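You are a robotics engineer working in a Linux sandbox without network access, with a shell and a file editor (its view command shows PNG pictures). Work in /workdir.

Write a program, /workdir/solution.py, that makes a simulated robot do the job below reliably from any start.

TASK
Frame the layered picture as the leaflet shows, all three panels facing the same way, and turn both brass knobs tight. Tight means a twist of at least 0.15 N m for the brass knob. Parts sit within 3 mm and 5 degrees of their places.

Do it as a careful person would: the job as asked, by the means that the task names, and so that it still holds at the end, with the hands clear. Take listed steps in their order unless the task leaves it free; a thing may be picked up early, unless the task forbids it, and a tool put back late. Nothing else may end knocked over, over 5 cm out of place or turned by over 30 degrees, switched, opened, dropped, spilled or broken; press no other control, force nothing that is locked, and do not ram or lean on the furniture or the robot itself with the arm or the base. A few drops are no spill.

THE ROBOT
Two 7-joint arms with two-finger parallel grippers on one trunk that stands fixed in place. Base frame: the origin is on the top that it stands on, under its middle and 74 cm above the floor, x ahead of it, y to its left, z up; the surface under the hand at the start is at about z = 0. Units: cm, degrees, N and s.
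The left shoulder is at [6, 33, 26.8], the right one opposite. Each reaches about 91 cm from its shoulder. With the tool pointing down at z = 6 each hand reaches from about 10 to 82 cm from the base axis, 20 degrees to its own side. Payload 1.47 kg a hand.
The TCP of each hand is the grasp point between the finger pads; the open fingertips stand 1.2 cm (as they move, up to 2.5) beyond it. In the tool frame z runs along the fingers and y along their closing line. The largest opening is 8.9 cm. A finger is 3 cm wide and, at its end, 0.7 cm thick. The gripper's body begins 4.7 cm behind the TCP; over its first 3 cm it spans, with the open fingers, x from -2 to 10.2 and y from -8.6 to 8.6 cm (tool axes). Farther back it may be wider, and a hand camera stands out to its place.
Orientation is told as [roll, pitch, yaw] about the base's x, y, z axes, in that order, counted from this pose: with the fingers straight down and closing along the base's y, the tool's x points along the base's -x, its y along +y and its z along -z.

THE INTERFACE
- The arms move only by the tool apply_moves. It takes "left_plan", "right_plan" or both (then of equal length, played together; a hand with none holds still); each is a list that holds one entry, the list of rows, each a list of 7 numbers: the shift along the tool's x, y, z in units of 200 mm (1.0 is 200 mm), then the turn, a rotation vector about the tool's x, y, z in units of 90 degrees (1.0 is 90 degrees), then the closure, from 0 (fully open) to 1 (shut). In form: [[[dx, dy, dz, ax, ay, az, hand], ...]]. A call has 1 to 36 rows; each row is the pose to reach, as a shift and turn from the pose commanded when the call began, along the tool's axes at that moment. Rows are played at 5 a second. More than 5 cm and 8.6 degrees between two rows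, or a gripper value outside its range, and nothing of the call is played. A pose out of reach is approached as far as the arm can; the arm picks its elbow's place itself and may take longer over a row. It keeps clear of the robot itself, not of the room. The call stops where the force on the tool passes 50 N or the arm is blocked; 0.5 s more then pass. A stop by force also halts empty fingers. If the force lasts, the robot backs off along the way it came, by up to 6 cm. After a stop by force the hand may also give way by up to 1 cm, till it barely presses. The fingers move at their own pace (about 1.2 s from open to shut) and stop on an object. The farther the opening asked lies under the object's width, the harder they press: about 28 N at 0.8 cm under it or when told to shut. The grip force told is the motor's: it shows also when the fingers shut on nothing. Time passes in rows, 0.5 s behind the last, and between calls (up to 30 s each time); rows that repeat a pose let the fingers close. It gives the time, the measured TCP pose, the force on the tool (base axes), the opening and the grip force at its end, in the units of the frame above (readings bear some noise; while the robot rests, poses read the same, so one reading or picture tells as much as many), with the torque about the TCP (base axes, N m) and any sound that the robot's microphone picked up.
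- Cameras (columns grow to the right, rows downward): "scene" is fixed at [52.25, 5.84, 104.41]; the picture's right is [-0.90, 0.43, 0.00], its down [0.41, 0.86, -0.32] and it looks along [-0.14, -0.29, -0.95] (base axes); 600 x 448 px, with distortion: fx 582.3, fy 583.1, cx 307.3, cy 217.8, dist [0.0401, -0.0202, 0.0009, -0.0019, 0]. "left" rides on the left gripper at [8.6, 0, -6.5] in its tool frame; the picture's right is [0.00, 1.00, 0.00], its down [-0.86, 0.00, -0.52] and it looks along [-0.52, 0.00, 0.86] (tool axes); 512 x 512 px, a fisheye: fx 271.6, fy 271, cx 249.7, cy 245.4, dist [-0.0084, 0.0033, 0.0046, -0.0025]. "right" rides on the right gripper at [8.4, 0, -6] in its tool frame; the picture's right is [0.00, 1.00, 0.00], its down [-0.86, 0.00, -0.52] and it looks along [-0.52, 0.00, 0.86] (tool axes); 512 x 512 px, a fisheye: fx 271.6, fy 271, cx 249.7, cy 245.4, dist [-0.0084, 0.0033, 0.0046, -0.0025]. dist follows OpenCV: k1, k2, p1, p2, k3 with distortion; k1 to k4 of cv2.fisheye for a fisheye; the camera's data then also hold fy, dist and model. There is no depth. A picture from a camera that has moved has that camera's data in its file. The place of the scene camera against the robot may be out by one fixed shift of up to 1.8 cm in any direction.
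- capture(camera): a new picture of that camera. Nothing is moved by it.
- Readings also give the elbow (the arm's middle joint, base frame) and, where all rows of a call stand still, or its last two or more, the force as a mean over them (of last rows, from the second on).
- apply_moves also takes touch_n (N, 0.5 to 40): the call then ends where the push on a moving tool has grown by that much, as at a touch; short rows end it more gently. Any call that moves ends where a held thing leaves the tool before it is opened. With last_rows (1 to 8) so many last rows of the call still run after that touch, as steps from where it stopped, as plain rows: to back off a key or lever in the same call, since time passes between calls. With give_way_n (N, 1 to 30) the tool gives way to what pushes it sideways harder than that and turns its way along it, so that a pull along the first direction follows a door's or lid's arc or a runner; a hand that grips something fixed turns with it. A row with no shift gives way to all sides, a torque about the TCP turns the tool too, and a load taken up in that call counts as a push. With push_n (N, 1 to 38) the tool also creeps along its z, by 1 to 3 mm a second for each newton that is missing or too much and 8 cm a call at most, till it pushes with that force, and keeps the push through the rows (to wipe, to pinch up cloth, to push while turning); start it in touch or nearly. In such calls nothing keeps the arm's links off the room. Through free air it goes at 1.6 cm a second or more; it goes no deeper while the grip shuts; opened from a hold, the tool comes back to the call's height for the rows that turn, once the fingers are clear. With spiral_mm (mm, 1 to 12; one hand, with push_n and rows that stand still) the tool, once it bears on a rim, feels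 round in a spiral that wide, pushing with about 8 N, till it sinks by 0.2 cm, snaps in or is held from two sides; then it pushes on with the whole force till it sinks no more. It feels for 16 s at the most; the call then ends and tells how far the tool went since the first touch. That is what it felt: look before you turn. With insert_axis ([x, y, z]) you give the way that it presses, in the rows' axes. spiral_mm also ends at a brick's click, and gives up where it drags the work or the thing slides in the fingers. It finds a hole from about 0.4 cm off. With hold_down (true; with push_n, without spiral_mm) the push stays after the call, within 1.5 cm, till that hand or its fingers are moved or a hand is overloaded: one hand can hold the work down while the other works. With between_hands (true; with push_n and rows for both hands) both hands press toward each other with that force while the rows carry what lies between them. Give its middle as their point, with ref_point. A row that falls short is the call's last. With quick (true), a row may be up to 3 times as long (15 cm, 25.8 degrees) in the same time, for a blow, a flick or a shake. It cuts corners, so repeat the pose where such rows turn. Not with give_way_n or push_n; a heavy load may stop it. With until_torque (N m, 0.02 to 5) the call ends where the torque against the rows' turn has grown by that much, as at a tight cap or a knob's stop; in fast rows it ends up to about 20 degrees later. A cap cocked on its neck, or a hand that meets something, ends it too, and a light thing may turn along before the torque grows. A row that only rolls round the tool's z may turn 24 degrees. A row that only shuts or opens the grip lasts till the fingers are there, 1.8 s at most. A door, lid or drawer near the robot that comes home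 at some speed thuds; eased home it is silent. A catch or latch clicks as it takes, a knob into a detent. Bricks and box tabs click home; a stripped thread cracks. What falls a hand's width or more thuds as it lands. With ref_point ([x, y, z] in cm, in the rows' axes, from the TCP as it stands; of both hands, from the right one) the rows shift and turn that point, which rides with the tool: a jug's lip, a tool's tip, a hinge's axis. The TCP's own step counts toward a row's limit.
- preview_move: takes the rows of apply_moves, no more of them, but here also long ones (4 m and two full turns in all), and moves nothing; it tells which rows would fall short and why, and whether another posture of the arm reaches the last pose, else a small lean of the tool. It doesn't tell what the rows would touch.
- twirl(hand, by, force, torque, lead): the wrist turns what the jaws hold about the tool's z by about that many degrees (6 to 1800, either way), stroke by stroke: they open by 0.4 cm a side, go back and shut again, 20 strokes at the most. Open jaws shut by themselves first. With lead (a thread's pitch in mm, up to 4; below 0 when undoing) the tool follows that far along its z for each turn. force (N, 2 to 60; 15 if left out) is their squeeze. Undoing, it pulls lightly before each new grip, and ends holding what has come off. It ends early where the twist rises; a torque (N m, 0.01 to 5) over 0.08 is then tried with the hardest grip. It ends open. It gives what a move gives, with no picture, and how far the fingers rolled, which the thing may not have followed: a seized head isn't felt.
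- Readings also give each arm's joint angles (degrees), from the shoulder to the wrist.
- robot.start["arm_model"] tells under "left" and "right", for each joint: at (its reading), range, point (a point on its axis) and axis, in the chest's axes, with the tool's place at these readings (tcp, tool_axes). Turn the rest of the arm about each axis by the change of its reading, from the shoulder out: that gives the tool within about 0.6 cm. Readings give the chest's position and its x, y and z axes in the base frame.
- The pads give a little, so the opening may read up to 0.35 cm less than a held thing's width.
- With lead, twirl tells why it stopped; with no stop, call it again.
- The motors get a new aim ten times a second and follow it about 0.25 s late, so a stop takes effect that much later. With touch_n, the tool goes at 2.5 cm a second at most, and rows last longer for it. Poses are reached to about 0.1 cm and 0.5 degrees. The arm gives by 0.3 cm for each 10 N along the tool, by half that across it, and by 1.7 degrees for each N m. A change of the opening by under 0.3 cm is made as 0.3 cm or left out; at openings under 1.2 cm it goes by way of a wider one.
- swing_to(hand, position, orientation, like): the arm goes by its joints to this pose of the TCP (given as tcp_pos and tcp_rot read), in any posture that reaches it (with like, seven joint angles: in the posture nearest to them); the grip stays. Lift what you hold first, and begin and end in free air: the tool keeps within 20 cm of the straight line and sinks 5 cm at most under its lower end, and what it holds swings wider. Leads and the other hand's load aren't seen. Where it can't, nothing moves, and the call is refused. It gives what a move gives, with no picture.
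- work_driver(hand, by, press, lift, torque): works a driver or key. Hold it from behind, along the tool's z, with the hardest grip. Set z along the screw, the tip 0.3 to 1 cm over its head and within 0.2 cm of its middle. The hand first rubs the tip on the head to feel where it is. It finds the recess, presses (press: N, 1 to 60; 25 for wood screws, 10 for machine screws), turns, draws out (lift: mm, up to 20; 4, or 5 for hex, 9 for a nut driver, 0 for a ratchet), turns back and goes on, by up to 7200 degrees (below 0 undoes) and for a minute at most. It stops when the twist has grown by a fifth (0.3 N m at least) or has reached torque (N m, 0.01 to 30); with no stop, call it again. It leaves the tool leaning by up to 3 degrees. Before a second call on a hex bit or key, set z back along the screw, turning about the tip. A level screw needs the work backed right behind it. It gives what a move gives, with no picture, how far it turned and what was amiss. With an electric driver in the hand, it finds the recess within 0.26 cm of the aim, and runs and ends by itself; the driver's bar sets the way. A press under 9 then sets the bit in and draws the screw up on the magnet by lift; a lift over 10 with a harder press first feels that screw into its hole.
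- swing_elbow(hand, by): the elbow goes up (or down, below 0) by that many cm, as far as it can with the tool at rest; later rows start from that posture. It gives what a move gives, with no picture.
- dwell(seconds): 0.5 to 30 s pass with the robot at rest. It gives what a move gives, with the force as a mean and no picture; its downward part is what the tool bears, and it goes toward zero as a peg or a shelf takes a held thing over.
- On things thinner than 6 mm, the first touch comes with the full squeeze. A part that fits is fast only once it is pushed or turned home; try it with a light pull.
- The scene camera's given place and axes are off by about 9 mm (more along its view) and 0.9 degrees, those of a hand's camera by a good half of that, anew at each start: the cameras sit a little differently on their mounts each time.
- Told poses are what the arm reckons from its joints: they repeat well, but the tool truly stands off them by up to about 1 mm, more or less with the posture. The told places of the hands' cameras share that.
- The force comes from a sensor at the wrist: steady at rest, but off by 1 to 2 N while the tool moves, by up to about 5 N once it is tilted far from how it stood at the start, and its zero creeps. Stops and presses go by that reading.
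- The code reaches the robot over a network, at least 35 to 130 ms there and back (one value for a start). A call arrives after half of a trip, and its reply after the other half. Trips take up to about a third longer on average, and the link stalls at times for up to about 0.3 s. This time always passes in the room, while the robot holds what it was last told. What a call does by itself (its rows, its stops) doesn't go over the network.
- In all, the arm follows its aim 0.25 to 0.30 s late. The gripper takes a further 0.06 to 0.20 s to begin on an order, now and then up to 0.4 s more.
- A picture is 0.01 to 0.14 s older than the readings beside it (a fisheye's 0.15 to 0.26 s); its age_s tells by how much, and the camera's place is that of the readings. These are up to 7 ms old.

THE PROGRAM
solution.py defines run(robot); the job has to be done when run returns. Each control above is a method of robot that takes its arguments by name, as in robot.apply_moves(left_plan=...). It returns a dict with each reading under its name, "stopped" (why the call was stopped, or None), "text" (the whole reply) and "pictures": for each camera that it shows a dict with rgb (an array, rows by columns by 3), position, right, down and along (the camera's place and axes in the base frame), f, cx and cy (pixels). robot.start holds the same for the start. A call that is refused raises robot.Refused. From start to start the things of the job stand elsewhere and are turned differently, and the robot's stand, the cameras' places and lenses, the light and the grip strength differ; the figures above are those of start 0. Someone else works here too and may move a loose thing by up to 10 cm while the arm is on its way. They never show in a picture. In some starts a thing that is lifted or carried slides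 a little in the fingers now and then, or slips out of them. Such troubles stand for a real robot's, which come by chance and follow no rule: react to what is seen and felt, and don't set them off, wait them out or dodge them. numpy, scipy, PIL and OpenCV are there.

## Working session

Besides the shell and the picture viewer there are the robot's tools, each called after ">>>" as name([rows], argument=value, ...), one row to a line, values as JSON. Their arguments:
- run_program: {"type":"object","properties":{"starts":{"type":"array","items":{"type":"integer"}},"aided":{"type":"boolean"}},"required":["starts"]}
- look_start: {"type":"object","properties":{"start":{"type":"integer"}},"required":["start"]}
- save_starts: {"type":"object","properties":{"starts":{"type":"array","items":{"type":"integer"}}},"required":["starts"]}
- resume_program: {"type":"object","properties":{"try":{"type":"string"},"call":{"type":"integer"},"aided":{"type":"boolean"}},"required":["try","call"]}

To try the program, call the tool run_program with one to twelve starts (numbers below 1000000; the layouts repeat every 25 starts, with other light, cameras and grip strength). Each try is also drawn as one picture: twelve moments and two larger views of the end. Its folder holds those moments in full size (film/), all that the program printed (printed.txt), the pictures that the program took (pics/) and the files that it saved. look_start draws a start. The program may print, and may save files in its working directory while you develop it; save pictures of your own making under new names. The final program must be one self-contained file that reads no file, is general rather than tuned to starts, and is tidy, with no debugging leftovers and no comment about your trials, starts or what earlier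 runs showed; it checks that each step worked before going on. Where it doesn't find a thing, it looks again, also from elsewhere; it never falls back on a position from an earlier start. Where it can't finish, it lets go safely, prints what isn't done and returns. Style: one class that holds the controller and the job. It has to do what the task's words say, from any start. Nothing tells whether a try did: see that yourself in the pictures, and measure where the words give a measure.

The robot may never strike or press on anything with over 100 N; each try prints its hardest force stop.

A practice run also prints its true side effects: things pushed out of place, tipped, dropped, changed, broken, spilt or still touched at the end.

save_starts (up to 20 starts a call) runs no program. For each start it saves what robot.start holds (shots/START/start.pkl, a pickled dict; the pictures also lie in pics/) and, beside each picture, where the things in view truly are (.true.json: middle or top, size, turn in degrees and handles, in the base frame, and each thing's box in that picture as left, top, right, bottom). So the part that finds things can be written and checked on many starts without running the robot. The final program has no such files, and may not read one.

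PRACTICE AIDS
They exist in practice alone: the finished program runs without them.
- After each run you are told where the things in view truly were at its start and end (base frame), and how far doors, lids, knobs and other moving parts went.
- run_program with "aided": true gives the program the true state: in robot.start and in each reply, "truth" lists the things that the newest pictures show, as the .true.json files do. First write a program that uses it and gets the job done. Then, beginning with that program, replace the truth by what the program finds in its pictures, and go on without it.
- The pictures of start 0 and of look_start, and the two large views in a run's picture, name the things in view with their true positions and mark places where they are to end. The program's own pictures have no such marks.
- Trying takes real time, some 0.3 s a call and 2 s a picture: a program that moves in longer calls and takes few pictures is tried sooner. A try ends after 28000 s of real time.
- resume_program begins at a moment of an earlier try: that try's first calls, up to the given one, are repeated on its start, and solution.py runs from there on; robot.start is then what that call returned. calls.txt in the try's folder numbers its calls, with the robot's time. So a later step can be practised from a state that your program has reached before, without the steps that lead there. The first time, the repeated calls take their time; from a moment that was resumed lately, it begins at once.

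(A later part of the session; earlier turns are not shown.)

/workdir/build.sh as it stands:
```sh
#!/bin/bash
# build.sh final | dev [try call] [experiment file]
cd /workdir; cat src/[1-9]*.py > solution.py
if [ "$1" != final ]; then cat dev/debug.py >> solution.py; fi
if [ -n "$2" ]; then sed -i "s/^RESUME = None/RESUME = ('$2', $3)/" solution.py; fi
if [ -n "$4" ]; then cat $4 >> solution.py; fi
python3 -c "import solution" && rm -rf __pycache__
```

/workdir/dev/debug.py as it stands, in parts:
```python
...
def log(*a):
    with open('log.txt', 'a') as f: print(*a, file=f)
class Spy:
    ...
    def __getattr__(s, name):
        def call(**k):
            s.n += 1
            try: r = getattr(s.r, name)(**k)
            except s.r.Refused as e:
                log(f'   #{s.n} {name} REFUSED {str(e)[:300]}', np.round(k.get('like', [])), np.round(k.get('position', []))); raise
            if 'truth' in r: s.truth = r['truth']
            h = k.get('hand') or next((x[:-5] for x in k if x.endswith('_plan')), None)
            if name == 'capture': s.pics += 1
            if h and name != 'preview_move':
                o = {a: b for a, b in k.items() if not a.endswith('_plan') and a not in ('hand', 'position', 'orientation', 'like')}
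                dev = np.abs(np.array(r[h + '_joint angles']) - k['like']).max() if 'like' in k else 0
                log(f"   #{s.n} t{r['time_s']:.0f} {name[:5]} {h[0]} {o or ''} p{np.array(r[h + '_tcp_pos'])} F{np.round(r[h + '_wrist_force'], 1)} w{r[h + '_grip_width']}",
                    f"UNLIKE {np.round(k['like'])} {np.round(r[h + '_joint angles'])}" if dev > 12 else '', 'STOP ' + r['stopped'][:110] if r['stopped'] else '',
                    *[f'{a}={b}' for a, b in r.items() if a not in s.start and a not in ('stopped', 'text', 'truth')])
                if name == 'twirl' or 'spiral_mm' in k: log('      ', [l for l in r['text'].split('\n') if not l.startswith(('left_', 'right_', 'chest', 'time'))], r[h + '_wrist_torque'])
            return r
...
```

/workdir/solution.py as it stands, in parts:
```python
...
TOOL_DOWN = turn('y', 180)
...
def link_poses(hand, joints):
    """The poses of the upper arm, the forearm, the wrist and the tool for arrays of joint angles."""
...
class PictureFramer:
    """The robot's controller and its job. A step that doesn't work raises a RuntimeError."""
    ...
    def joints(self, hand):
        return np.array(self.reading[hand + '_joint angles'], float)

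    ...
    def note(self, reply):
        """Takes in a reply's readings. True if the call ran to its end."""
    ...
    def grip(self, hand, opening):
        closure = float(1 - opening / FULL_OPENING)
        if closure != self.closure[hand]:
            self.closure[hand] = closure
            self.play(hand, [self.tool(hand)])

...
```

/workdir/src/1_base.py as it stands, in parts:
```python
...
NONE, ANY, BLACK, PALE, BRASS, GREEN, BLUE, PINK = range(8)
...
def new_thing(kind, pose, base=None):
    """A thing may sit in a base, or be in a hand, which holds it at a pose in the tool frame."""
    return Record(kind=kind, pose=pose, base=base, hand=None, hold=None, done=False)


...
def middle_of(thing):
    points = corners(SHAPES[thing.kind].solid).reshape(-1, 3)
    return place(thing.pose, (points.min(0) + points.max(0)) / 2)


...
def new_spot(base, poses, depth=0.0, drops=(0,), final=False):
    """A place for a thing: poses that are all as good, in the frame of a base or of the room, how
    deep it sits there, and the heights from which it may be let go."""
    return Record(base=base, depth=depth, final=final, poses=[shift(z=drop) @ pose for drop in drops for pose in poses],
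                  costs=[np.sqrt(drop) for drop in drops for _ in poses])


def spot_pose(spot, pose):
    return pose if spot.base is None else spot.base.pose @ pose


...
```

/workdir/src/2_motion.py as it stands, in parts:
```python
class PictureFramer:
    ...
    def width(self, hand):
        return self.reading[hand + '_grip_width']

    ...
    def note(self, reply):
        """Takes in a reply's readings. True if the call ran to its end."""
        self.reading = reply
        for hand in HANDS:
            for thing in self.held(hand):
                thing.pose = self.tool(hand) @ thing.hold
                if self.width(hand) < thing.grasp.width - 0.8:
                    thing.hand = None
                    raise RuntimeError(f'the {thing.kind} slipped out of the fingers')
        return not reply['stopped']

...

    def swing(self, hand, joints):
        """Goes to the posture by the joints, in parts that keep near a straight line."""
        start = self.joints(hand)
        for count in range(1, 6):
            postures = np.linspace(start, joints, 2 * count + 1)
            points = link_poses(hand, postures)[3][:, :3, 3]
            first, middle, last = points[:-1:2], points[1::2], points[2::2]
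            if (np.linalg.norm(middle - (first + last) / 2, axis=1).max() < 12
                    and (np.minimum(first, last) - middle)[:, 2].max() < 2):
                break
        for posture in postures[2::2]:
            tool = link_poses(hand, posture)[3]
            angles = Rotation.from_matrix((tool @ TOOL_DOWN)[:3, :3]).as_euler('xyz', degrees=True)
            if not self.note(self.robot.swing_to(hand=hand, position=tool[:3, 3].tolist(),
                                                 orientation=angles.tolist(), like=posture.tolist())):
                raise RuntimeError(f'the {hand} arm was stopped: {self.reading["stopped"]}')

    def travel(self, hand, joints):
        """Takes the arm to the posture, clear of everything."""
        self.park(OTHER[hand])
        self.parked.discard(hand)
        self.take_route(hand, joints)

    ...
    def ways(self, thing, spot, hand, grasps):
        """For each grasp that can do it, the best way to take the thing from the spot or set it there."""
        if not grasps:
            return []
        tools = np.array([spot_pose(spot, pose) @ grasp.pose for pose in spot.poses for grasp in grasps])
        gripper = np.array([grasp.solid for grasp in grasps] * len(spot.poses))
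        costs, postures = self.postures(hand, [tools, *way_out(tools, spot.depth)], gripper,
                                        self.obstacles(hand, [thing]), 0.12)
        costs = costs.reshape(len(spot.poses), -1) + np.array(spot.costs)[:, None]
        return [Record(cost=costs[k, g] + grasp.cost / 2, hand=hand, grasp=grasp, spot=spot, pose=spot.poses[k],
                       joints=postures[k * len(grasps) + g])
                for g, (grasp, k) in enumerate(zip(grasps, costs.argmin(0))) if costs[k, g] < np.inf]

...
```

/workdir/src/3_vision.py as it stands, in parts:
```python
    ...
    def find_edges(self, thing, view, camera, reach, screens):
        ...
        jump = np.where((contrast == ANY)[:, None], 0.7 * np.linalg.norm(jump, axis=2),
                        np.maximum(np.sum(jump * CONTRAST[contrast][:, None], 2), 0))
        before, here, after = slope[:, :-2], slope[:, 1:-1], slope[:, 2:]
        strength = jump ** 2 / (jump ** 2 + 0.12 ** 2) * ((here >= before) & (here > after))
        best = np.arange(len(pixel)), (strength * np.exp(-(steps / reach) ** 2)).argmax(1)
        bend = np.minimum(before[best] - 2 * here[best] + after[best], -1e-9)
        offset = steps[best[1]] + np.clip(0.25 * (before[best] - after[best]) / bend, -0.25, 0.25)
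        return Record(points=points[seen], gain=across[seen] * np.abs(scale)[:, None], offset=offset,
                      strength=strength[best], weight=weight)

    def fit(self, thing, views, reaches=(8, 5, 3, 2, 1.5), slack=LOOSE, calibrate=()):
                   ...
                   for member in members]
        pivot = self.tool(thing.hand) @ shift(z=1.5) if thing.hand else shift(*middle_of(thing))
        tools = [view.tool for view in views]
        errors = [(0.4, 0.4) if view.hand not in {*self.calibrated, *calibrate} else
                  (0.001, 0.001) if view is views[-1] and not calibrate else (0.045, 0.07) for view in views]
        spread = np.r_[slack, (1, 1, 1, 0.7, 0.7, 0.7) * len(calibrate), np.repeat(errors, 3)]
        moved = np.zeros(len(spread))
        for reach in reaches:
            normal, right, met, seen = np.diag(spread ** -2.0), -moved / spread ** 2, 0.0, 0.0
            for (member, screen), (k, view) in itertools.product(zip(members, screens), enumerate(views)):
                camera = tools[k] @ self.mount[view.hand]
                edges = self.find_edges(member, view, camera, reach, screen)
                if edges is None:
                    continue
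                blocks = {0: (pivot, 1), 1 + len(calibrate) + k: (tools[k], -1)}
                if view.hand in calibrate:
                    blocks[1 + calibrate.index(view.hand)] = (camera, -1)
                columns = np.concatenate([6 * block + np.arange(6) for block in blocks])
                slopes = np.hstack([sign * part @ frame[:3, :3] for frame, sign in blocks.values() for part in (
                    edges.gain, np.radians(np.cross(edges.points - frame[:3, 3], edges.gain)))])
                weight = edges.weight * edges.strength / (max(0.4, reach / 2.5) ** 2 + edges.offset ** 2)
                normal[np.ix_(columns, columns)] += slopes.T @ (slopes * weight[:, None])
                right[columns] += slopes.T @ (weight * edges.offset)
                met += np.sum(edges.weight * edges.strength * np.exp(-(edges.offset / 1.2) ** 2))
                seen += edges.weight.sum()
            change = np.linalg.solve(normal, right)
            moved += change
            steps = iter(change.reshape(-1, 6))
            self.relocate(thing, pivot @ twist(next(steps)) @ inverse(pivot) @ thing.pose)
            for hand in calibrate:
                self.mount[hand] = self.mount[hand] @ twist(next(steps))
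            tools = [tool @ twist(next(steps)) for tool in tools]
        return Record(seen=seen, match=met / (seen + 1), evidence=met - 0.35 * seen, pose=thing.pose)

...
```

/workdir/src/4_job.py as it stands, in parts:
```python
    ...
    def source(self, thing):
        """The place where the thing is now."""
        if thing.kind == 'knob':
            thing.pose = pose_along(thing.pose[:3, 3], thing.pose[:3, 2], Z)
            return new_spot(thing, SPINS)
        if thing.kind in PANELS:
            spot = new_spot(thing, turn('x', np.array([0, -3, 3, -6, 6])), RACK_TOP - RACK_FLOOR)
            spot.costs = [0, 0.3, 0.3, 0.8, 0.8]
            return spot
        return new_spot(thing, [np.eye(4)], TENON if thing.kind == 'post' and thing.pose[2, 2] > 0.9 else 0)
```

```bash
cd /workdir && sed -n '/INSTALL post/,/INSTALL post/p' runs/009_start7/log.txt | cut -c1-190 | head -60; echo; tail -32 runs/009_start16/log.txt | cut -c1-420 | head -8; grep -n "INSTALL mea" -A24 runs/009_start16/log.txt | cut -c1-400
```

```text
#29 INSTALL post t33
   #30 t47 swing l  p[30.23 47.01 40.  ] F[-0.5 -0.1 -0.2] w8.88  
   #31 t49 swing r  p[ 29.96 -30.    18.29] F[-0.4  0.1  0.5] w8.88  
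   #34 t54 swing r  p[ 43.84 -16.96  13.77] F[ 0.3 -0.1  0.2] w8.88  
   #37 t59 swing r  p[ 45.07 -24.31  14.34] F[ 0.3 -0.3  0.1] w8.88  
   #40 t64 swing r  p[ 35.73 -15.92  13.08] F[0.3 0.8 0.4] w8.88  
 calibrated right [ 8.76  0.38 -6.95] err[-0.1  -0.04 -0.  ] tilt 0.0/0
   #43 t67 swing r  p[23.47  5.24 15.56] F[0.2 0.5 0.4] w8.88  
   #46 t70 swing r  p[24.   16.9  11.15] F[ 0.  -0.6  0.1] w8.88  
 #48 examine post True m0.76 lead29.3 [16.58 16.15  1.84] err[-0.02 -0.05  0.04] tilt 90.2/90
 #48 pick post right cost0.8 lean15 [ 75.  12.   2. 129.  14.  27. 138.] grasp [-1.74  0.    9.98] [0.97 0.   0.26]
   #49 t77 apply r  p[24.02 16.88 11.23] F[0.2 0.  0. ] w6.01   left_mean force=[-0.36, -0.05, -0.16] right_mean force=[0.26, 0.04, 0.23] right joints allow a turn about the tool's z of=[250
   #50 t82 swing r  p[16.   17.64 10.3 ] F[0.2 0.2 0. ] w6.01  
  #52 refresh post True m0.86 seen61 [-0.    0.07 -0.    0.05  0.    0.  ] err[-0.08 -0.07  0.04] tilt 90.2/90
   #53 t84 apply r  p[16.02 17.76 10.2 ] F[0.1 0.  0.5] w6.01   right joints allow a turn about the tool's z of=[40.0, -180.0]
   #54 t88 apply r {'touch_n': 5} p[15.49 19.17  3.78] F[-0.2  0.   0.4] w6.01   right joints allow a turn about the tool's z of=[70.0, -360.0]
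   #55 t90 apply r  p[15.46 19.18  3.77] F[-0.2  0.   0.5] w4.61   left_mean force=[-0.44, -0.04, -0.15] right_mean force=[-0.03, 0.02, 0.5] right joints allow a turn about the tool's z of=[
   #56 t91 apply r {'touch_n': 12} p[15.61 19.1   4.44] F[ 0.1  0.  -0.4] w4.61   right joints allow a turn about the tool's z of=[70.0, -360.0]
   #57 t92 apply r  p[15.96 17.69 10.31] F[ 0.2  0.4 -0.2] w4.61   right joints allow a turn about the tool's z of=[40.0, -180.0]
 #57 put post final=False cost1.6 lean15 [  1.  -2. -12. 144.  21.  43.  63.]
   #58 t94 swing r  p[42.01 -6.64  9.79] F[-0.3  0.1 -0.2] w4.61  
   #59 t97 swing r  p[ 43.47 -35.76   9.41] F[-0.1  0.1 -0.4] w4.61  
  #61 refresh post True m0.59 seen50 [ 1.01  0.2   0.08  0.29 -4.98  0.29] err[-0.09  0.01  0.14] tilt 84.6/84
   #62 t99 apply r  p[ 43.68 -34.08   3.79] F[-0.2  0.3 -0.2] w4.61   right joints allow a turn about the tool's z of=[110.0, -240.0]
  #64 refresh post True m0.71 seen50 [ 0.16  0.04  0.    0.07 -0.66  0.03] err[-0.2  -0.01  0.  ] tilt 89.2/89
   #65 t102 apply r  p[ 43.53 -34.16   3.84] F[-0.3 -0.1 -0.4] w4.61   right joints allow a turn about the tool's z of=[110.0, -240.0]
   #66 t103 apply r {'touch_n': 8} p[ 43.53 -34.16   3.6 ] F[-0.1  0.  -0.4] w4.61   right joints allow a turn about the tool's z of=[110.0, -240.0]
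   #67 t105 apply r {'touch_n': 4} p[ 43.56 -34.07   3.15] F[-0.1 -0.1  0.7] w4.61  STOP stopped in row 5 (right hand): the force on the tool changed by as much as was asked; the commanded p
   #68 t106 apply r  p[ 43.56 -34.07   3.15] F[0.1 0.3 0.4] w6.01   left_mean force=[-0.44, -0.01, -0.08] right_mean force=[-0.02, 0.22, 0.52] right joints allow a turn about the tool's z of
   #69 t107 apply r  p[ 43.5  -35.02   9.82] F[0.3 0.  0.6] w6.01   right joints allow a turn about the tool's z of=[100.0, -250.0]
   #70 t109 swing r  p[ 38.71 -28.27  13.14] F[0.1 0.1 0.5] w6.01  
   #73 t112 swing r  p[ 45.65 -29.58  14.58] F[-0.2 -0.2  0.3] w6.01  
   #74 t113 apply r  p[ 45.61 -29.58   9.64] F[0. 0. 0.] w6.01   right joints allow a turn about the tool's z of=[180.0, -180.0]
 #76 examine post True m0.80 lead40.5 [ 43.53 -37.44   1.03] err[-0.07 -0.04  0.03] tilt 89.7/90
 #76 pick post right cost1.6 lean45 [ 20.  13.   6. 133. -45.  66. 148.] grasp [-1.81  0.   10.51] [ 0.71  0.   -0.71]
   #77 t116 apply r  p[ 45.62 -29.54  14.68] F[ 0.  -0.3  0.2] w6.01   right joints allow a turn about the tool's z of=[170.0, -180.0]
   #78 t120 swing r  p[ 43.48 -29.51  12.96] F[ 0.5 -0.4  0. ] w6.01  
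   #79 t121 apply r  p[ 43.55 -29.44   8.06] F[0.5 0.2 0. ] w6.01   right joints allow a turn about the tool's z of=[30.0, -320.0]
  #81 refresh post True m0.64 seen67 [ 0.    0.07  0.03  0.12 -0.   -0.  ] err[-0.12 -0.01  0.03] tilt 89.7/90
   #82 t123 apply r  p[ 43.43 -29.51   7.99] F[ 0.3 -0.3 -0.1] w6.01   right joints allow a turn about the tool's z of=[30.0, -330.0]
   #83 t126 apply r {'touch_n': 5} p[ 43.48 -33.7    3.14] F[ 0.4 -0.1 -0.2] w6.01   right joints allow a turn about the tool's z of=[20.0, -330.0]
   #84 t128 apply r  p[ 43.49 -33.71   3.14] F[ 1.   0.  -0.1] w4.61   left_mean force=[-0.42, -0.13, -0.17] right_mean force=[0.46, -0.05, 0.14] right joints allow a turn about the tool's z
   #85 t129 apply r {'touch_n': 12} p[ 43.48 -33.72   3.68] F[ 0.8 -0.3 -0.4] w4.61   right joints allow a turn about the tool's z of=[20.0, -330.0]
   #86 t131 apply r  p[ 43.5  -29.39   8.01] F[ 0.5 -0.3 -0.9] w4.61   right joints allow a turn about the tool's z of=[30.0, -330.0]
 #86 put post final=True cost0.7 lean45 [ 15.  41.  -5.  66.   4. 117.   0.]
   #87 t132 apply r  p[ 43.46 -29.55  13.02] F[ 0.5  0.1 -0.7] w4.61   right joints allow a turn about the tool's z of=[30.0, -320.0]
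   #88 t136 swing r  p[ 51.05 -22.73  19.51] F[-0.3 -0.8 -0.6] w4.61  
  #90 refresh post True m0.83 seen64 [-0.04  0.05 -0.01 -0.03  0.14  0.05] err[-0.01 -0.03  0.12] tilt 0.4/1
  #90 refresh plinth True m0.89 seen63 [-0.    0.13  0.   -0.   -0.    0.38] err[-0.12 -0.01  0.  ] tilt 0.0/0
   #91 t138 apply r  p[ 51.11 -22.48  15.5 ] F[-0.2 -0.6 -0.4] w4.61   right joints allow a turn about the tool's z of=[210.0, -220.0]
  #93 refresh post True m0.82 seen64 [ 0.   -0.   -0.   -0.09 -0.01  0.02] err[-0.02 -0.04  0.05] tilt 0.3/1
  #93 refresh plinth True m0.79 seen55 [ 0.03 -0.01  0.    0.   -0.   -0.06] err[-0.09 -0.02  0.  ] tilt 0.0/0
   #94 t141 apply r  p[ 51.08 -22.5   15.55] F[-0.4 -0.8 -0.5] w4.61   right joints allow a turn about the tool's z of=[210.0, -220.0]
   #95 t142 apply r  p[ 51.09 -22.49  15.11] F[-0.3 -0.6 -0.6] w4.61   right joints allow a turn about the tool's z of=[210.0, -210.0]
   #96 t144 apply r {'touch_n': 3} p[ 51.04 -22.44  14.09] F[-0.3 -1.  -0.4] w4.61   right joints allow a turn about the tool's z of=[210.0, -210.0]
   #97 t145 apply r {'touch_n': 8} p[ 51.13 -22.5   13.88] F[ 0.  -1.9 -0.3] w4.61   right joints allow a turn about the tool's z of=[210.0, -210.0]
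   #98 t147 apply r {'touch_n': 4} p[ 51.1  -22.47  13.4 ] F[-0.7 -1.3  1.3] w4.61  STOP stopped in row 6 (right hand): the force on the tool changed by as much as was asked; the commanded p
   #99 t148 apply r  p[ 51.1  -22.47  13.4 ] F[-0.5 -0.9  0.3] w5.96   left_mean force=[-0.38, -0.16, -0.18] right_mean force=[-0.42, -0.84, 0.49] right joints allow a turn about the tool's 
   #100 t149 apply r  p[ 51.04 -22.45  19.68] F[-0.1 -0.8  0.2] w5.96   right joints allow a turn about the tool's z of=[210.0, -220.0]
   #101 t151 swing r  p[ 50.76 -14.87  29.17] F[ 0.  -0.7  0.9] w5.96  

   #150 t192 apply r  p[ 47.33 -22.4   54.93] F[-0.7  1.  -0.5] w0.41   right joints allow a turn about the tool's z of=[220.0, -170.0]
   #151 swing_to REFUSED it found no way there; nothing moved [-31. -31.   7. 115. -61.  20.  19.] [ 51. -52.  67.]
   #152 t194 apply r  p[ 47.3  -22.44  59.83] F[ 0.5  1.1 -1.1] w0.41   right joints allow a turn about the tool's z of=[220.0, -170.0]
   #153 swing_to REFUSED it found no way there; nothing moved [-36. -26.  14.  98. -86.  -6.   6.] [ 54. -37.  79.]
Traceback (most recent call last):
  File "solution.py", line 1525, in run
    F.run()
    ~~~~~^^
90:#122 INSTALL meadow t156
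91-   #123 t159 swing r  p[ 25.05 -29.21  19.21] F[0.  0.1 0.1] w6.03  
92-   #126 t162 swing r  p[  8.82 -20.74  19.66] F[ 0.1  0.3 -0.2] w6.03  
93-   #127 t163 apply r  p[  8.9  -20.77  14.55] F[-0.1 -0.2 -0.2] w6.03   right joints allow a turn about the tool's z of=[160.0, -140.0]
94- #129 examine meadow True m0.65 lead0.0 [ 17.07 -23.29   3.47] err[-0.03  0.01 -0.23] tilt 0.1/0
95- #129 pick meadow right cost4.8 lean12 [  -8.  -24.    9.  160. -160.  -49. -153.] grasp [ 3.25 -0.    5.6 ] [-0.17  0.   -0.98]
96-   #130 t167 apply r  p[  8.88 -20.82  14.57] F[-0.2  0.1  0.5] w1.33   left_mean force=[0.13, -0.21, -0.13] right_mean force=[-0.25, 0.12, 0.45] right joints allow a turn about the tool's z of=[160.0, -140.0]
97-   #131 t168 apply r  p[  8.96 -20.85  19.6 ] F[-0.3  0.3 -0.2] w1.33   right joints allow a turn about the tool's z of=[120.0, -140.0]
98-   #132 t171 swing r  p[36.53 -4.15 37.22] F[ 0.4  0.5 -0.5] w1.33  
99-   #133 t173 swing r  p[ 19.11 -25.91  22.69] F[-0.5 -0.3  0.2] w1.33  
100-   #134 t175 apply r  p[ 19.13 -25.88  12.65] F[ 0.2 -0.1 -0.5] w1.33   right joints allow a turn about the tool's z of=[80.0, -40.0]
101-  #136 refresh meadow True m0.84 seen51 [ 0.05  0.03  0.    0.    0.   -0.14] err[ 0.03 -0.01 -0.23] tilt 0.1/0
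102-   #137 t177 apply r  p[ 19.39 -25.64  12.65] F[ 0.1 -0.1 -0.3] w1.33   right joints allow a turn about the tool's z of=[80.0, -40.0]
103-   #138 t180 apply r {'touch_n': 5} p[ 19.37 -25.59   6.66] F[ 0.1 -0.1  0.1] w1.33   right joints allow a turn about the tool's z of=[80.0, -20.0]
104-   #139 t181 apply r  p[ 19.22 -25.86   6.57] F[ 0.1 -0.6  0.2] w1.33   right joints allow a turn about the tool's z of=[80.0, -20.0]
105-   #140 t182 apply r  p[ 19.29 -25.91   6.58] F[1.4 0.8 0.5] w0.41   left_mean force=[0.11, -0.15, -0.14] right_mean force=[0.85, 0.42, 0.42] right joints allow a turn about the tool's z of=[80.0, -20.0]
106-   #141 t183 apply r {'touch_n': 12} p[ 19.19 -25.92   8.67] F[ 0.   0.1 -0.4] w0.41   right joints allow a turn about the tool's z of=[80.0, -40.0]
107-   #142 t185 apply r  p[ 19.17 -25.95  12.71] F[ 0.3 -0.3 -0.3] w0.41   right joints allow a turn about the tool's z of=[80.0, -40.0]
108- #142 put meadow final=True cost0.8 lean10 [-27. -32.  -5. 142.   7.  73.  72.]
109-   #143 t186 apply r  p[ 19.11 -25.83  27.75] F[ 0.1 -0.2 -0.7] w0.41   right joints allow a turn about the tool's z of=[110.0, -50.0]
110-   #144 t189 swing r  p[ 47.33 -22.41  39.91] F[ 0.   1.1 -0.6] w0.41  
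111-   #145 swing_to REFUSED it found no way there; nothing moved [-20. -33.  -1. 142. -50.  23.  -0.] [ 49. -51.  41.]
112-   #146 t190 apply r  p[ 47.31 -22.41  44.83] F[ 0.2  0.8 -0.7] w0.41   right joints allow a turn about the tool's z of=[240.0, -170.0]
113-   #147 swing_to REFUSED it found no way there; nothing moved [-25. -33.   3. 136. -55.  19.   8.] [ 51. -51.  48.]
114-   #148 t191 apply r  p[ 47.32 -22.39  49.8 ] F[-0.1  0.5 -0.9] w0.41   right joints allow a turn about the tool's z of=[230.0, -170.0]
```

```bash
cd /workdir && for s in 0 10 16; do echo == $s; grep -E "refresh|examine|calib|UNLIKE|STOP" runs/009_start$s/log.txt | cut -c1-170; done; tail -3 runs/009_start0/calls.txt | cut -c1-200
```

```text
== 0
   #6 t10 swing l  p[35.61 -2.28 40.05] F[ 0.3 -0.3 -0.5] w8.89 UNLIKE [50. -2. -0. 91. -0. 91. -0.] [37. -2. 13. 90.  0. 91. -0.] 
 calibrated right [ 8.94  0.11 -7.86] err[-0.07 -0.01 -0.  ] tilt 0.0/0
 #48 examine post True m0.69 lead20.0 [15.48  3.53  9.41] err[-0.02 -0.07  0.01] tilt 0.3/0
  #53 refresh post True m0.88 seen51 [-0.03 -0.01 -0.    0.   -0.   -0.01] err[-0.06 -0.06  0.01] tilt 0.3/0
  #61 refresh post True m0.76 seen46 [ 0.04  0.08  0.03  0.08 -0.02 -0.03] err[-0.02  0.01  0.03] tilt 0.3/0
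  #61 refresh plinth True m0.88 seen50 [ 0.02  0.03 -0.    0.    0.    0.02] err[-0.08  0.02 -0.01] tilt 0.0/0
  #64 refresh post True m0.79 seen46 [-0.   -0.01  0.   -0.1  -0.   -0.01] err[-0.01 -0.05  0.08] tilt 0.2/0
  #64 refresh plinth True m0.85 seen47 [-0.03 -0.02 -0.    0.    0.   -0.04] err[-0.08 -0.02 -0.01] tilt 0.0/0
   #69 t99 apply r {'touch_n': 4} p[40.7  -6.64 14.1 ] F[ 0.3 -0.7  0.4] w4.6  STOP stopped in row 6 (right hand): the force on the tool changed by as much as was asked; 
 #77 examine post True m0.75 lead19.0 [40.61 -6.8   9.57] err[ 0.01 -0.   -0.03] tilt 0.3/0
 #83 examine post True m0.80 lead14.0 [ 11.97 -13.92   8.29] err[-0.03 -0.02 -0.01] tilt 0.4/0
 calibrated left [ 8.31 -0.03 -6.95] err[-0.05 -0.03 -0.01] tilt 0.0/0
  #106 refresh post True m0.81 seen48 [0.01 0.08 0.   0.   0.   0.01] err[ 0.04  0.03 -0.01] tilt 0.4/0
  #116 refresh post True m0.89 seen47 [-0.01  0.07  0.04  0.21  0.11  0.01] err[-0.02  0.    0.04] tilt 0.1/0
  #116 refresh plinth True m0.81 seen64 [ 0.   -0.01 -0.   -0.   -0.    0.04] err[-0.04 -0.03 -0.01] tilt 0.0/0
  #119 refresh post True m0.86 seen47 [-0.    0.01  0.01  0.03 -0.05  0.  ] err[0.02 0.03 0.02] tilt 0.1/0
  #119 refresh plinth True m0.80 seen55 [ 0.    0.02 -0.   -0.   -0.   -0.02] err[-0.06 -0.02 -0.01] tilt 0.0/0
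   #124 t180 apply l {'touch_n': 4} p[ 29.94 -22.72  14.17] F[0.2 0.1 0. ] w4.6  STOP stopped in row 6 (left hand): the force on the tool changed by as much as was asked;
 #133 examine post True m0.82 lead30.5 [ 29.98 -22.59   9.62] err[-0.02  0.01  0.02] tilt 0.1/0
 #142 examine meadow True m0.65 lead0.0 [ 59.03 -37.05   3.38] err[ 0.03  0.05 -0.32] tilt 1.3/0
== 10
 calibrated right [ 8.53  0.19 -6.54] err[-0.01  0.02 -0.  ] tilt 0.0/0
 #48 examine post True m0.68 lead27.8 [ 61.19 -51.24   1.56] err[-0.01 -0.04  0.06] tilt 90.0/90
  #52 refresh post True m0.49 seen91 [ 0.01 -0.06 -0.   -0.18 -0.03 -0.  ] err[ 0.02 -0.01  0.06] tilt 90.0/90
  #61 refresh post True m0.42 seen84 [ 0.03 -0.   -0.01  0.09 -0.02 -0.01] err[0.06 0.03 0.04] tilt 0.5/1
  #61 refresh plinth True m0.85 seen36 [ 0.11 -0.02 -0.    0.   -0.    0.08] err[ 0.09  0.06 -0.  ] tilt 0.0/0
  #64 refresh post False m0.39 seen84 [ 0.02  0.   -0.01  0.04 -0.06 -0.04] err[0.04 0.04 0.01] tilt 0.3/0
== 16
   #6 t10 swing l  p[35.56 -2.2  39.98] F[0.  0.  0.1] w8.88 UNLIKE [50. -2. -0. 91. -0. 91. -0.] [37. -2. 12. 91.  0. 91. -0.] 
 calibrated right [ 8.44  0.42 -6.22] err[-0.02 -0.07  0.  ] tilt 0.0/0
 #48 examine post True m0.82 lead30.2 [ 72.24 -68.13   9.19] err[ 0.04 -0.03  0.09] tilt 0.2/0
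  #53 refresh post True m0.59 seen91 [ 0.16 -0.02 -0.01  0.01  0.    0.09] err[-0.13 -0.02  0.09] tilt 0.2/0
  #63 refresh post True m0.56 seen74 [ 0.04  0.03  0.    0.19  0.04 -0.07] err[-0.03 -0.11  0.04] tilt 0.5/0
  #63 refresh plinth True m0.94 seen62 [-0.07  0.05 -0.01  0.    0.   -0.05] err[-0.09 -0.12 -0.  ] tilt 0.0/0
  #66 refresh post True m0.56 seen74 [-0.01  0.   -0.01  0.03  0.21 -0.01] err[-0.06 -0.13  0.09] tilt 0.1/0
  #66 refresh plinth True m0.92 seen51 [ 0.02  0.01 -0.   -0.    0.   -0.02] err[-0.1  -0.1  -0.01] tilt 0.0/0
   #69 t93 apply r {'touch_n': 3} p[ 37.81 -34.55  13.38] F[ 0.   0.3 -0.9] w4.59  STOP stopped in row 5 (right hand): the force on the tool changed by as much as was ask
   #72 t96 apply r {'touch_n': 3} p[ 37.83 -34.44  13.55] F[0.2 0.4 0.3] w4.59  STOP stopped in row 4 (right hand): the force on the tool changed by as much as was asked;
   #75 t100 apply r {'touch_n': 3} p[ 37.8  -34.58  13.42] F[ 0.2  0.7 -0.1] w4.59  STOP stopped in row 7 (right hand): the force on the tool changed by as much as was as
   #80 t106 apply r {'touch_n': 4} p[ 37.68 -34.51  12.09] F[ 2.5 -1.2 -0.6] w4.59  STOP stopped in row 6 (right hand): the force on the tool changed by as much as was as
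 #88 examine post True m0.72 lead20.4 [ 37.91 -34.02   9.62] err[ 0.01 -0.02  0.02] tilt 0.1/0
 #94 examine post True m0.80 lead15.4 [ 65.31 -53.17   8.37] err[0.11 0.03 0.07] tilt 0.3/0
  #98 refresh post True m0.67 seen64 [ 0.   -0.07  0.    0.   -0.    0.01] err[ 0.06 -0.03  0.08] tilt 0.3/0
  #106 refresh post True m0.62 seen66 [-0.   -0.    0.01 -0.04  0.   -0.12] err[-0.01  0.05  0.11] tilt 0.2/0
  #106 refresh plinth True m0.93 seen63 [ 0.11 -0.05 -0.    0.   -0.    0.09] err[-0.02 -0.01 -0.01] tilt 0.0/0
  #109 refresh post True m0.61 seen66 [ 0.01  0.01  0.01  0.03 -0.09 -0.09] err[0.04 0.06 0.11] tilt 0.2/1
  #109 refresh plinth True m0.91 seen62 [ 0.01 -0.03 -0.    0.   -0.   -0.  ] err[ 0.01 -0.01 -0.01] tilt 0.0/0
   #114 t148 apply r {'touch_n': 4} p[ 33.05 -52.32  14.21] F[-0.6  0.2  0.6] w4.59  STOP stopped in row 6 (right hand): the force on the tool changed by as much as was a
 #122 examine post True m0.78 lead11.2 [ 33.14 -52.4    9.66] err[ 0.04 -0.    0.06] tilt 0.2/0
 #129 examine meadow True m0.65 lead0.0 [ 17.07 -23.29   3.47] err[-0.03  0.01 -0.23] tilt 0.1/0
  #136 refresh meadow True m0.84 seen51 [ 0.05  0.03  0.    0.    0.   -0.14] err[ 0.03 -0.01 -0.23] tilt 0.1/0
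140 201.8 s apply_moves
141 202.8 s dwell
142 202.9 s capture
```

```bash
cd /workdir && cat > dev/e1.py <<'E'
def run(robot):
    F=PictureFramer(robot);h='right';F.closure[h]=1.0
    q0=F.joints(h);print(q0)
    goal=np.array([-20.,-33,-1,142,-50,23,0])
    P=link_poses(h,np.linspace(q0,goal,5))[3];print(P[:,:3,3],P[:,:3,2])
    def sw(q,like=True):
        tool=link_poses(h,q)[3];a=Rotation.from_matrix((tool@TOOL_DOWN)[:3,:3]).as_euler('xyz',degrees=True);t=F.reading['time_s'];t0=time.time()
        try: F.note(robot.swing_to(hand=h,position=tool[:3,3].tolist(),orientation=a.tolist(),**({'like':q.tolist()} if like else {})));print('ok',q.round(),F.joints(h),a.round(),F.reading['time_s']-t,round(time.time()-t0,1));return True
        except robot.Refused as e: print('refused',q.round(),a.round(),e,round(time.time()-t0,1))
    for f in (1,.75,.5,.25,.1):
        if sw(q0+f*(goal-q0)): sw(q0)
    for j in (4,5,6):
        q=q0.copy();q[j]=goal[j]
        if sw(q): sw(q0)
    if sw(np.array([-27.,-32,-5,142,7,73,72])): sw(q0)
    sw(goal,False)
E
./build.sh dev; cat dev/e1.py >> solution.py
```

```text
(no output)
```

>>> resume_program(try="009_start16", call=144)

```text
start 16: the program ran to its end; ended at 205 s after 15 calls; force stops 0; side effects: pic meadow is still touched; picture: runs/010_start16/film.png
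truly, at the start (base frame, cm): picture plinth middle [35.5, -43.2, 1.4], turned 75.0 degrees; frame post middle [72.2, -68.1, 9.1], turned 8.0 degrees; frame post middle [65.2, -53.2, 8.3], turned 136.0 degrees; frame rail middle [45.3, -67.8, 1.6], turned 159.0 degrees; meadow panel middle [17.1, -23.3, 3.7], turned -41.0 degrees; hills panel middle [13.7, -27.3, 5.4], turned -41.0 degrees; sky panel middle [20.5, -19.4, 7.2], turned -41.0 degrees; brass knob middle [72.7, -75.3, 1.2], turned 106.0 degrees; brass knob middle [55.2, -62.8, 2.0], turned -146.0 degrees; leaflet middle [46.4, -7.9, 13.3], turned -41.0 degrees; moulding board middle [56.3, -65.8, 1.3], turned -50.0 degrees
truly, at the end (base frame, cm): picture plinth middle [35.5, -43.2, 1.4], turned 75.0 degrees; frame post middle [37.9, -34.0, 9.6], turned 75.0 degrees; frame post middle [33.1, -52.4, 9.6], turned -105.0 degrees; frame rail middle [45.3, -67.8, 1.6], turned 159.0 degrees; meadow panel middle [51.8, -21.4, 40.4], turned -176.0 degrees; hills panel middle [13.7, -27.3, 5.4], turned -41.0 degrees; sky panel middle [20.7, -19.1, 7.2], turned -41.0 degrees; brass knob middle [72.7, -75.3, 1.2], turned 106.0 degrees; brass knob middle [55.2, -62.8, 2.0], turned -146.0 degrees; leaflet middle [46.4, -7.9, 13.3], turned -41.0 degrees
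[ -13.   -34.5    3.5  141.8 -107.2  -27.2  -71.4]
[[ 47.31 -22.39  39.91]
 [ 51.61 -29.03  43.28]
 [ 53.33 -37.22  44.67]
 [ 52.39 -45.34  43.65]
 [ 49.24 -51.77  40.41]] [[ 0.87  0.27 -0.41]
 [ 0.95  0.04 -0.31]
 [ 0.93 -0.22 -0.3 ]
 [ 0.81 -0.44 -0.39]
 [ 0.63 -0.56 -0.54]]
refused [-20. -33.  -1. 142. -50.  23.   0.] [  53.   26. -150.] it found no way there; nothing moved 0.4
refused [-18. -33.   0. 142. -64.  10. -18.] [  67.    4. -120.] it found no way there; nothing moved 0.4
refused [-16. -34.   1. 142. -79.  -2. -36.] [ 71. -23. -96.] it found no way there; nothing moved 0.4
ok [-15. -34.   2. 142. -93. -15. -54.] [-14.  -34.1   1.7 142.  -92.7 -14.6 -54. ] [ 61. -49. -65.] 1.4000000000000057 2.7
ok [ -13.  -34.    4.  142. -107.  -27.  -71.] [ -12.4  -34.4    3.2  141.7 -107.5  -26.9  -71.2] [ 20. -64.  -5.] 1.299999999999983 3.7
ok [ -14.  -34.    3.  142. -101.  -22.  -64.] [ -13.3  -34.4    2.7  142.2 -100.6  -21.9  -65.2] [ 42. -61. -34.] 0.9000000000000057 2.1
ok [ -13.  -34.    4.  142. -107.  -27.  -71.] [ -12.   -34.4    2.7  141.8 -107.5  -27.   -71.6] [ 20. -64.  -5.] 1.0 2.1
ok [-13. -34.   4. 142. -50. -27. -71.] [-12.8 -34.4   3.3 141.6 -50.3 -27.  -71.3] [ 90. -30. -80.] 1.9000000000000057 4.5
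ok [ -13.  -34.    4.  142. -107.  -27.  -71.] [ -12.4  -34.3    3.   141.5 -108.   -27.1  -70.7] [ 20. -64.  -5.] 1.9000000000000057 5.2
ok [ -13.  -34.    4.  142. -107.   23.  -71.] [ -12.7  -34.4    3.4  141.8 -107.    23.3  -71.8] [-33. -80.   1.] 1.799999999999983 4.6
ok [ -13.  -34.    4.  142. -107.  -27.  -71.] [ -12.4  -34.6    3.2  141.8 -107.8  -26.7  -71. ] [ 20. -64.  -5.] 1.700000000000017 4.7
ok [ -13.  -34.    4.  142. -107.  -27.    0.] [ -13.3  -34.4    3.5  141.9 -106.7  -27.5   -0.6] [ 66.  -8. -69.] 2.299999999999983 6.5
ok [ -13.  -34.    4.  142. -107.  -27.  -71.] [ -11.4  -34.5    2.2  142.3 -106.7  -26.4  -72.4] [ 20. -64.  -5.] 2.200000000000017 5.6
refused [-27. -32.  -5. 142.   7.  73.  72.] [  0. -10.  75.] it found no way there; nothing moved 0.7
refused [-20. -33.  -1. 142. -50.  23.   0.] [  53.   26. -150.] it found no way there; nothing moved 1.5
```

```bash
cd /workdir && python3 - <<'E'
s=open('dev/e1.py').read()
s=s[:s.index("    for f in (1,")].replace("print(P[:,:3,3],P[:,:3,2])","pass").replace("print('ok',q.round(),F.joints(h),a.round(),F.reading['time_s']-t,round(time.time()-t0,1))","print('ok',q.round(),tool[:3,3].round(),abs(F.joints(h)-q).max().round())").replace("print('refused',q.round(),a.round(),e,round(time.time()-t0,1))","print('REFUSED',q.round(),tool[:3,3].round())")+'''
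    for f in (.2,.3,.4,.5,.6,.8,1): sw(q0+f*(goal-q0))
    sw(q0);q=q0.copy()
    for j in (5,4,6,0):
        q[j]=goal[j];sw(q)
    sw(goal)
    for q7 in (-40,-20,20,60): sw(np.r_[goal[:6],q7])
    sw(q0);F.grip(h,5);print('open');sw(goal);sw(q0)
'''
open('dev/e1.py','w').write(s)
E
./build.sh dev; cat dev/e1.py >> solution.py
```

```text
(no output)
```

>>> resume_program(try="009_start16", call=144)

```text
start 16: the program ran to its end; ended at 219 s after 21 calls; force stops 0; side effects: none; picture: runs/011_start16/film.png
truly, at the start (base frame, cm): picture plinth middle [35.5, -43.2, 1.4], turned 75.0 degrees; frame post middle [72.2, -68.1, 9.1], turned 8.0 degrees; frame post middle [65.2, -53.2, 8.3], turned 136.0 degrees; frame rail middle [45.3, -67.8, 1.6], turned 159.0 degrees; meadow panel middle [17.1, -23.3, 3.7], turned -41.0 degrees; hills panel middle [13.7, -27.3, 5.4], turned -41.0 degrees; sky panel middle [20.5, -19.4, 7.2], turned -41.0 degrees; brass knob middle [72.7, -75.3, 1.2], turned 106.0 degrees; brass knob middle [55.2, -62.8, 2.0], turned -146.0 degrees; leaflet middle [46.4, -7.9, 13.3], turned -41.0 degrees; moulding board middle [56.3, -65.8, 1.3], turned -50.0 degrees
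truly, at the end (base frame, cm): picture plinth middle [35.5, -43.2, 1.4], turned 75.0 degrees; frame post middle [37.9, -34.0, 9.6], turned 75.0 degrees; frame post middle [33.1, -52.4, 9.6], turned -105.0 degrees; frame rail middle [45.3, -67.8, 1.6], turned 159.0 degrees; meadow panel middle [55.4, -61.4, 3.3], turned -49.0 degrees; hills panel middle [13.7, -27.3, 5.4], turned -41.0 degrees; sky panel middle [20.7, -19.1, 7.2], turned -41.0 degrees; brass knob middle [72.7, -75.3, 1.2], turned 106.0 degrees; brass knob middle [55.2, -62.8, 2.0], turned -146.0 degrees; leaflet middle [46.4, -7.9, 13.3], turned -41.0 degrees
[ -13.   -34.5    3.5  141.8 -107.2  -27.2  -71.4]
ok [-14. -34.   3. 142. -96. -17. -57.] [ 51. -28.  43.] 0.0
ok [-15. -34.   2. 142. -90. -12. -50.] [ 52. -31.  44.] 2.0
ok [-16. -34.   2. 142. -84.  -7. -43.] [ 53. -34.  44.] 2.0
ok [-16. -34.   1. 142. -79.  -2. -36.] [ 53. -37.  45.] 2.0
ok [-17. -34.   1. 142. -73.   3. -29.] [ 53. -41.  45.] 0.0
ok [-19. -33.  -0. 142. -61.  13. -14.] [ 52. -47.  43.] 1.0
ok [-20. -33.  -1. 142. -50.  23.   0.] [ 49. -52.  40.] 0.0
REFUSED [ -13.  -34.    4.  142. -107.  -27.  -71.] [ 47. -22.  40.]
ok [ -13.  -34.    4.  142. -107.   23.  -71.] [ 52. -43.  44.] 1.0
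ok [-13. -34.   4. 142. -50.  23. -71.] [ 52. -43.  42.] 1.0
ok [-13. -34.   4. 142. -50.  23.   0.] [ 52. -43.  42.] 0.0
ok [-20. -34.   4. 142. -50.  23.   0.] [ 50. -48.  42.] 0.0
ok [-20. -33.  -1. 142. -50.  23.   0.] [ 49. -52.  40.] 2.0
ok [-20. -33.  -1. 142. -50.  23. -40.] [ 49. -52.  40.] 1.0
ok [-20. -33.  -1. 142. -50.  23. -20.] [ 49. -52.  40.] 0.0
ok [-20. -33.  -1. 142. -50.  23.  20.] [ 49. -52.  40.] 0.0
ok [-20. -33.  -1. 142. -50.  23.  60.] [ 49. -52.  40.] 1.0
REFUSED [ -13.  -34.    4.  142. -107.  -27.  -71.] [ 47. -22.  40.]
open
ok [-20. -33.  -1. 142. -50.  23.   0.] [ 49. -52.  40.] 1.0
ok [ -13.  -34.    4.  142. -107.  -27.  -71.] [ 47. -22.  40.] 1.0
```

```bash
cd /workdir
python3 - <<'E'
def sub(f,*pairs):
    s=open(f).read()
    for a,b in zip(pairs[::2],pairs[1::2]):
        assert s.count(a)==1,(s.count(a),a)
        s=s.replace(a,b)
    open(f,'w').write(s)
def block(f,a,b,new):
    s=open(f).read();i=s.index(a);j=s.index(b,i+1) if b else len(s);open(f,'w').write(s[:i]+new+s[j:])
import inspect
open('dev/ed.py','w').write('''def sub(f,*pairs):
    s=open(f).read()
    for a,b in zip(pairs[::2],pairs[1::2]):
        assert s.count(a)==1,(s.count(a),a)
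        s=s.replace(a,b)
    open(f,'w').write(s)
def block(f,a,b,new):
    s=open(f).read();i=s.index(a);j=s.index(b,i+1) if b else len(s);open(f,'w').write(s[:i]+new+s[j:])
B,M,V,J,K,D='src/1_base.py','src/2_motion.py','src/3_vision.py','src/4_job.py','src/5_skills.py','dev/debug.py'
''')
E
python3 - <<'E'
exec(open('/workdir/dev/ed.py').read())
block(M,"    def swing(","    def travel(",'''    def swing(self, hand, joints):
        """Goes to the posture by the joints; in halves if that is far from straight, or is refused."""
        postures = np.linspace(self.joints(hand), joints, 3)
        tools = link_poses(hand, postures)[3]
        first, middle, last = tools[:, :3, 3]
        if np.linalg.norm(middle - (first + last) / 2) < 12 and middle[2] > min(first[2], last[2]) - 2:
            angles = Rotation.from_matrix((tools[2] @ TOOL_DOWN)[:3, :3]).as_euler('xyz', degrees=True)
            try:
                if self.note(self.robot.swing_to(hand=hand, position=last.tolist(), orientation=angles.tolist(),
                                                 like=joints.tolist())):
                    return
                raise RuntimeError(f'the {hand} arm was stopped: {self.reading["stopped"]}')
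            except self.robot.Refused:
                if np.ptp(postures, axis=0).max() < 12:
                    raise
        self.swing(hand, postures[1])
        self.swing(hand, joints)

''')
sub(M,"if self.width(hand) < thing.grasp.width - 0.8:","if self.width(hand) < 0.6 * thing.grasp.width:",
"""        costs = costs.reshape(len(spot.poses), -1) + np""","""        middles = np.repeat([middle_of(new_thing(thing.kind, spot_pose(spot, pose))) for pose in spot.poses], len(grasps), 0)
        costs += 0.15 * np.abs(np.cross(middles - (tools @ (0, 0, 1.5, 1))[:, :3], tools[:, :3, 1])[:, 2])
        costs = costs.reshape(len(spot.poses), -1) + np""")
sub(V,"strength=strength[best], weight=weight)","strength=strength[best], weight=weight, faint=(crease[seen] & (contrast == ANY)))",
"normal, right, met, seen = np.diag(spread ** -2.0), -moved / spread ** 2, 0.0, 0.0","normal, right, tally = np.diag(spread ** -2.0), -moved / spread ** 2, np.zeros(3)",
"""                met += np.sum(edges.weight * edges.strength * np.exp(-(edges.offset / 1.2) ** 2))
                seen += edges.weight.sum()
""","""                met, plain = edges.strength * np.exp(-(edges.offset / 1.2) ** 2), edges.weight * ~edges.faint
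                tally += plain.sum(), plain @ met, edges.weight @ (met - np.where(edges.faint, 0.15, 0.35))
""","return Record(seen=seen, match=met / (seen + 1), evidence=met - 0.35 * seen, pose=thing.pose)","return Record(seen=tally[0], match=tally[1] / (tally[0] + 1), evidence=tally[2], pose=thing.pose)")
sub(J,"np.array([0, -3, 3, -6, 6])","np.array([0, -3, 3, -6, 6, -8, 8])","[0, 0.3, 0.3, 0.8, 0.8]","[0, 0.3, 0.3, 0.8, 0.8, 1.2, 1.2]")
sub(B,"costs=[np.sqrt(drop) for","costs=[2 * np.sqrt(drop) for")
sub(D,"if a not in s.start and a not in ('stopped', 'text', 'truth')]","if a not in s.start and a not in ('stopped', 'text', 'truth') and 'mean force' not in a and 'joints allow' not in a]","r['stopped'][:110]","r['stopped'].replace('the force on the tool changed by as much as was asked','touch').split('; the commanded')[0][:200]")
E
./build.sh dev 009_start7 $(ls runs/009_start7/st | grep ^s | tr -dc '0-9\n' | sort -n | tail -1); grep INSTALL runs/009_start{7,16}/log.txt
```

```text
runs/009_start7/log.txt:#29 INSTALL post t33
runs/009_start7/log.txt:#107 INSTALL post t157
runs/009_start7/log.txt:#144 INSTALL meadow t206
runs/009_start7/log.txt:    log(f"#{s.robot.n} INSTALL {kind} t{s.reading['time_s']:.0f}"); return super().install(kind)
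runs/009_start16/log.txt:#29 INSTALL post t32
runs/009_start16/log.txt:#88 INSTALL post t114
runs/009_start16/log.txt:#122 INSTALL meadow t156
runs/009_start16/log.txt:    log(f"#{s.robot.n} INSTALL {kind} t{s.reading['time_s']:.0f}"); return super().install(kind)
```

>>> resume_program(try="009_start7", call=144, aided=true)

```text
start 7: the program ran to its end; ended at 299 s after 68 calls; force stops 0; side effects: none; picture: runs/012_start7/film.png
truly, at the start (base frame, cm): picture plinth middle [39.8, -24.7, 1.4], turned 10.0 degrees; frame post middle [16.6, 16.2, 1.8], turned 82.0 degrees; frame post middle [8.9, -9.0, 8.3], turned 165.0 degrees; frame rail middle [32.7, 4.9, 1.6], turned 122.0 degrees; meadow panel middle [63.3, -43.2, 3.7], turned 104.0 degrees; hills panel middle [68.4, -42.0, 5.4], turned 104.0 degrees; sky panel middle [58.3, -44.5, 7.2], turned 104.0 degrees; brass knob middle [24.3, -1.5, 2.0], turned 76.0 degrees; brass knob middle [25.6, 5.4, 2.0], turned 27.0 degrees; leaflet middle [35.6, -57.6, 13.3], turned 135.0 degrees; moulding board middle [22.9, 5.4, 1.3], turned 122.0 degrees
truly, at the end (base frame, cm): picture plinth middle [39.8, -24.6, 1.4], turned 11.0 degrees; frame post middle [49.3, -22.8, 9.6], turned 11.0 degrees; frame post middle [30.2, -26.4, 9.6], turned -169.0 degrees; frame rail middle [32.7, 4.9, 1.6], turned 122.0 degrees; meadow panel middle [39.9, -26.0, 9.0], turned 11.0 degrees; hills panel middle [68.6, -41.8, 5.4], turned 104.0 degrees; sky panel middle [58.0, -44.3, 7.2], turned 104.0 degrees; brass knob middle [24.3, -1.5, 2.0], turned 76.0 degrees; brass knob middle [25.6, 5.4, 2.0], turned 27.0 degrees; leaflet middle [35.6, -57.6, 13.3], turned 135.0 degrees; panel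 rack middle [63.6, -43.0, 1.2], turned 104.0 degrees
RuntimeError: the meadow is not there
done 2 calls 212 pics 8 real 170 cpu 4
```

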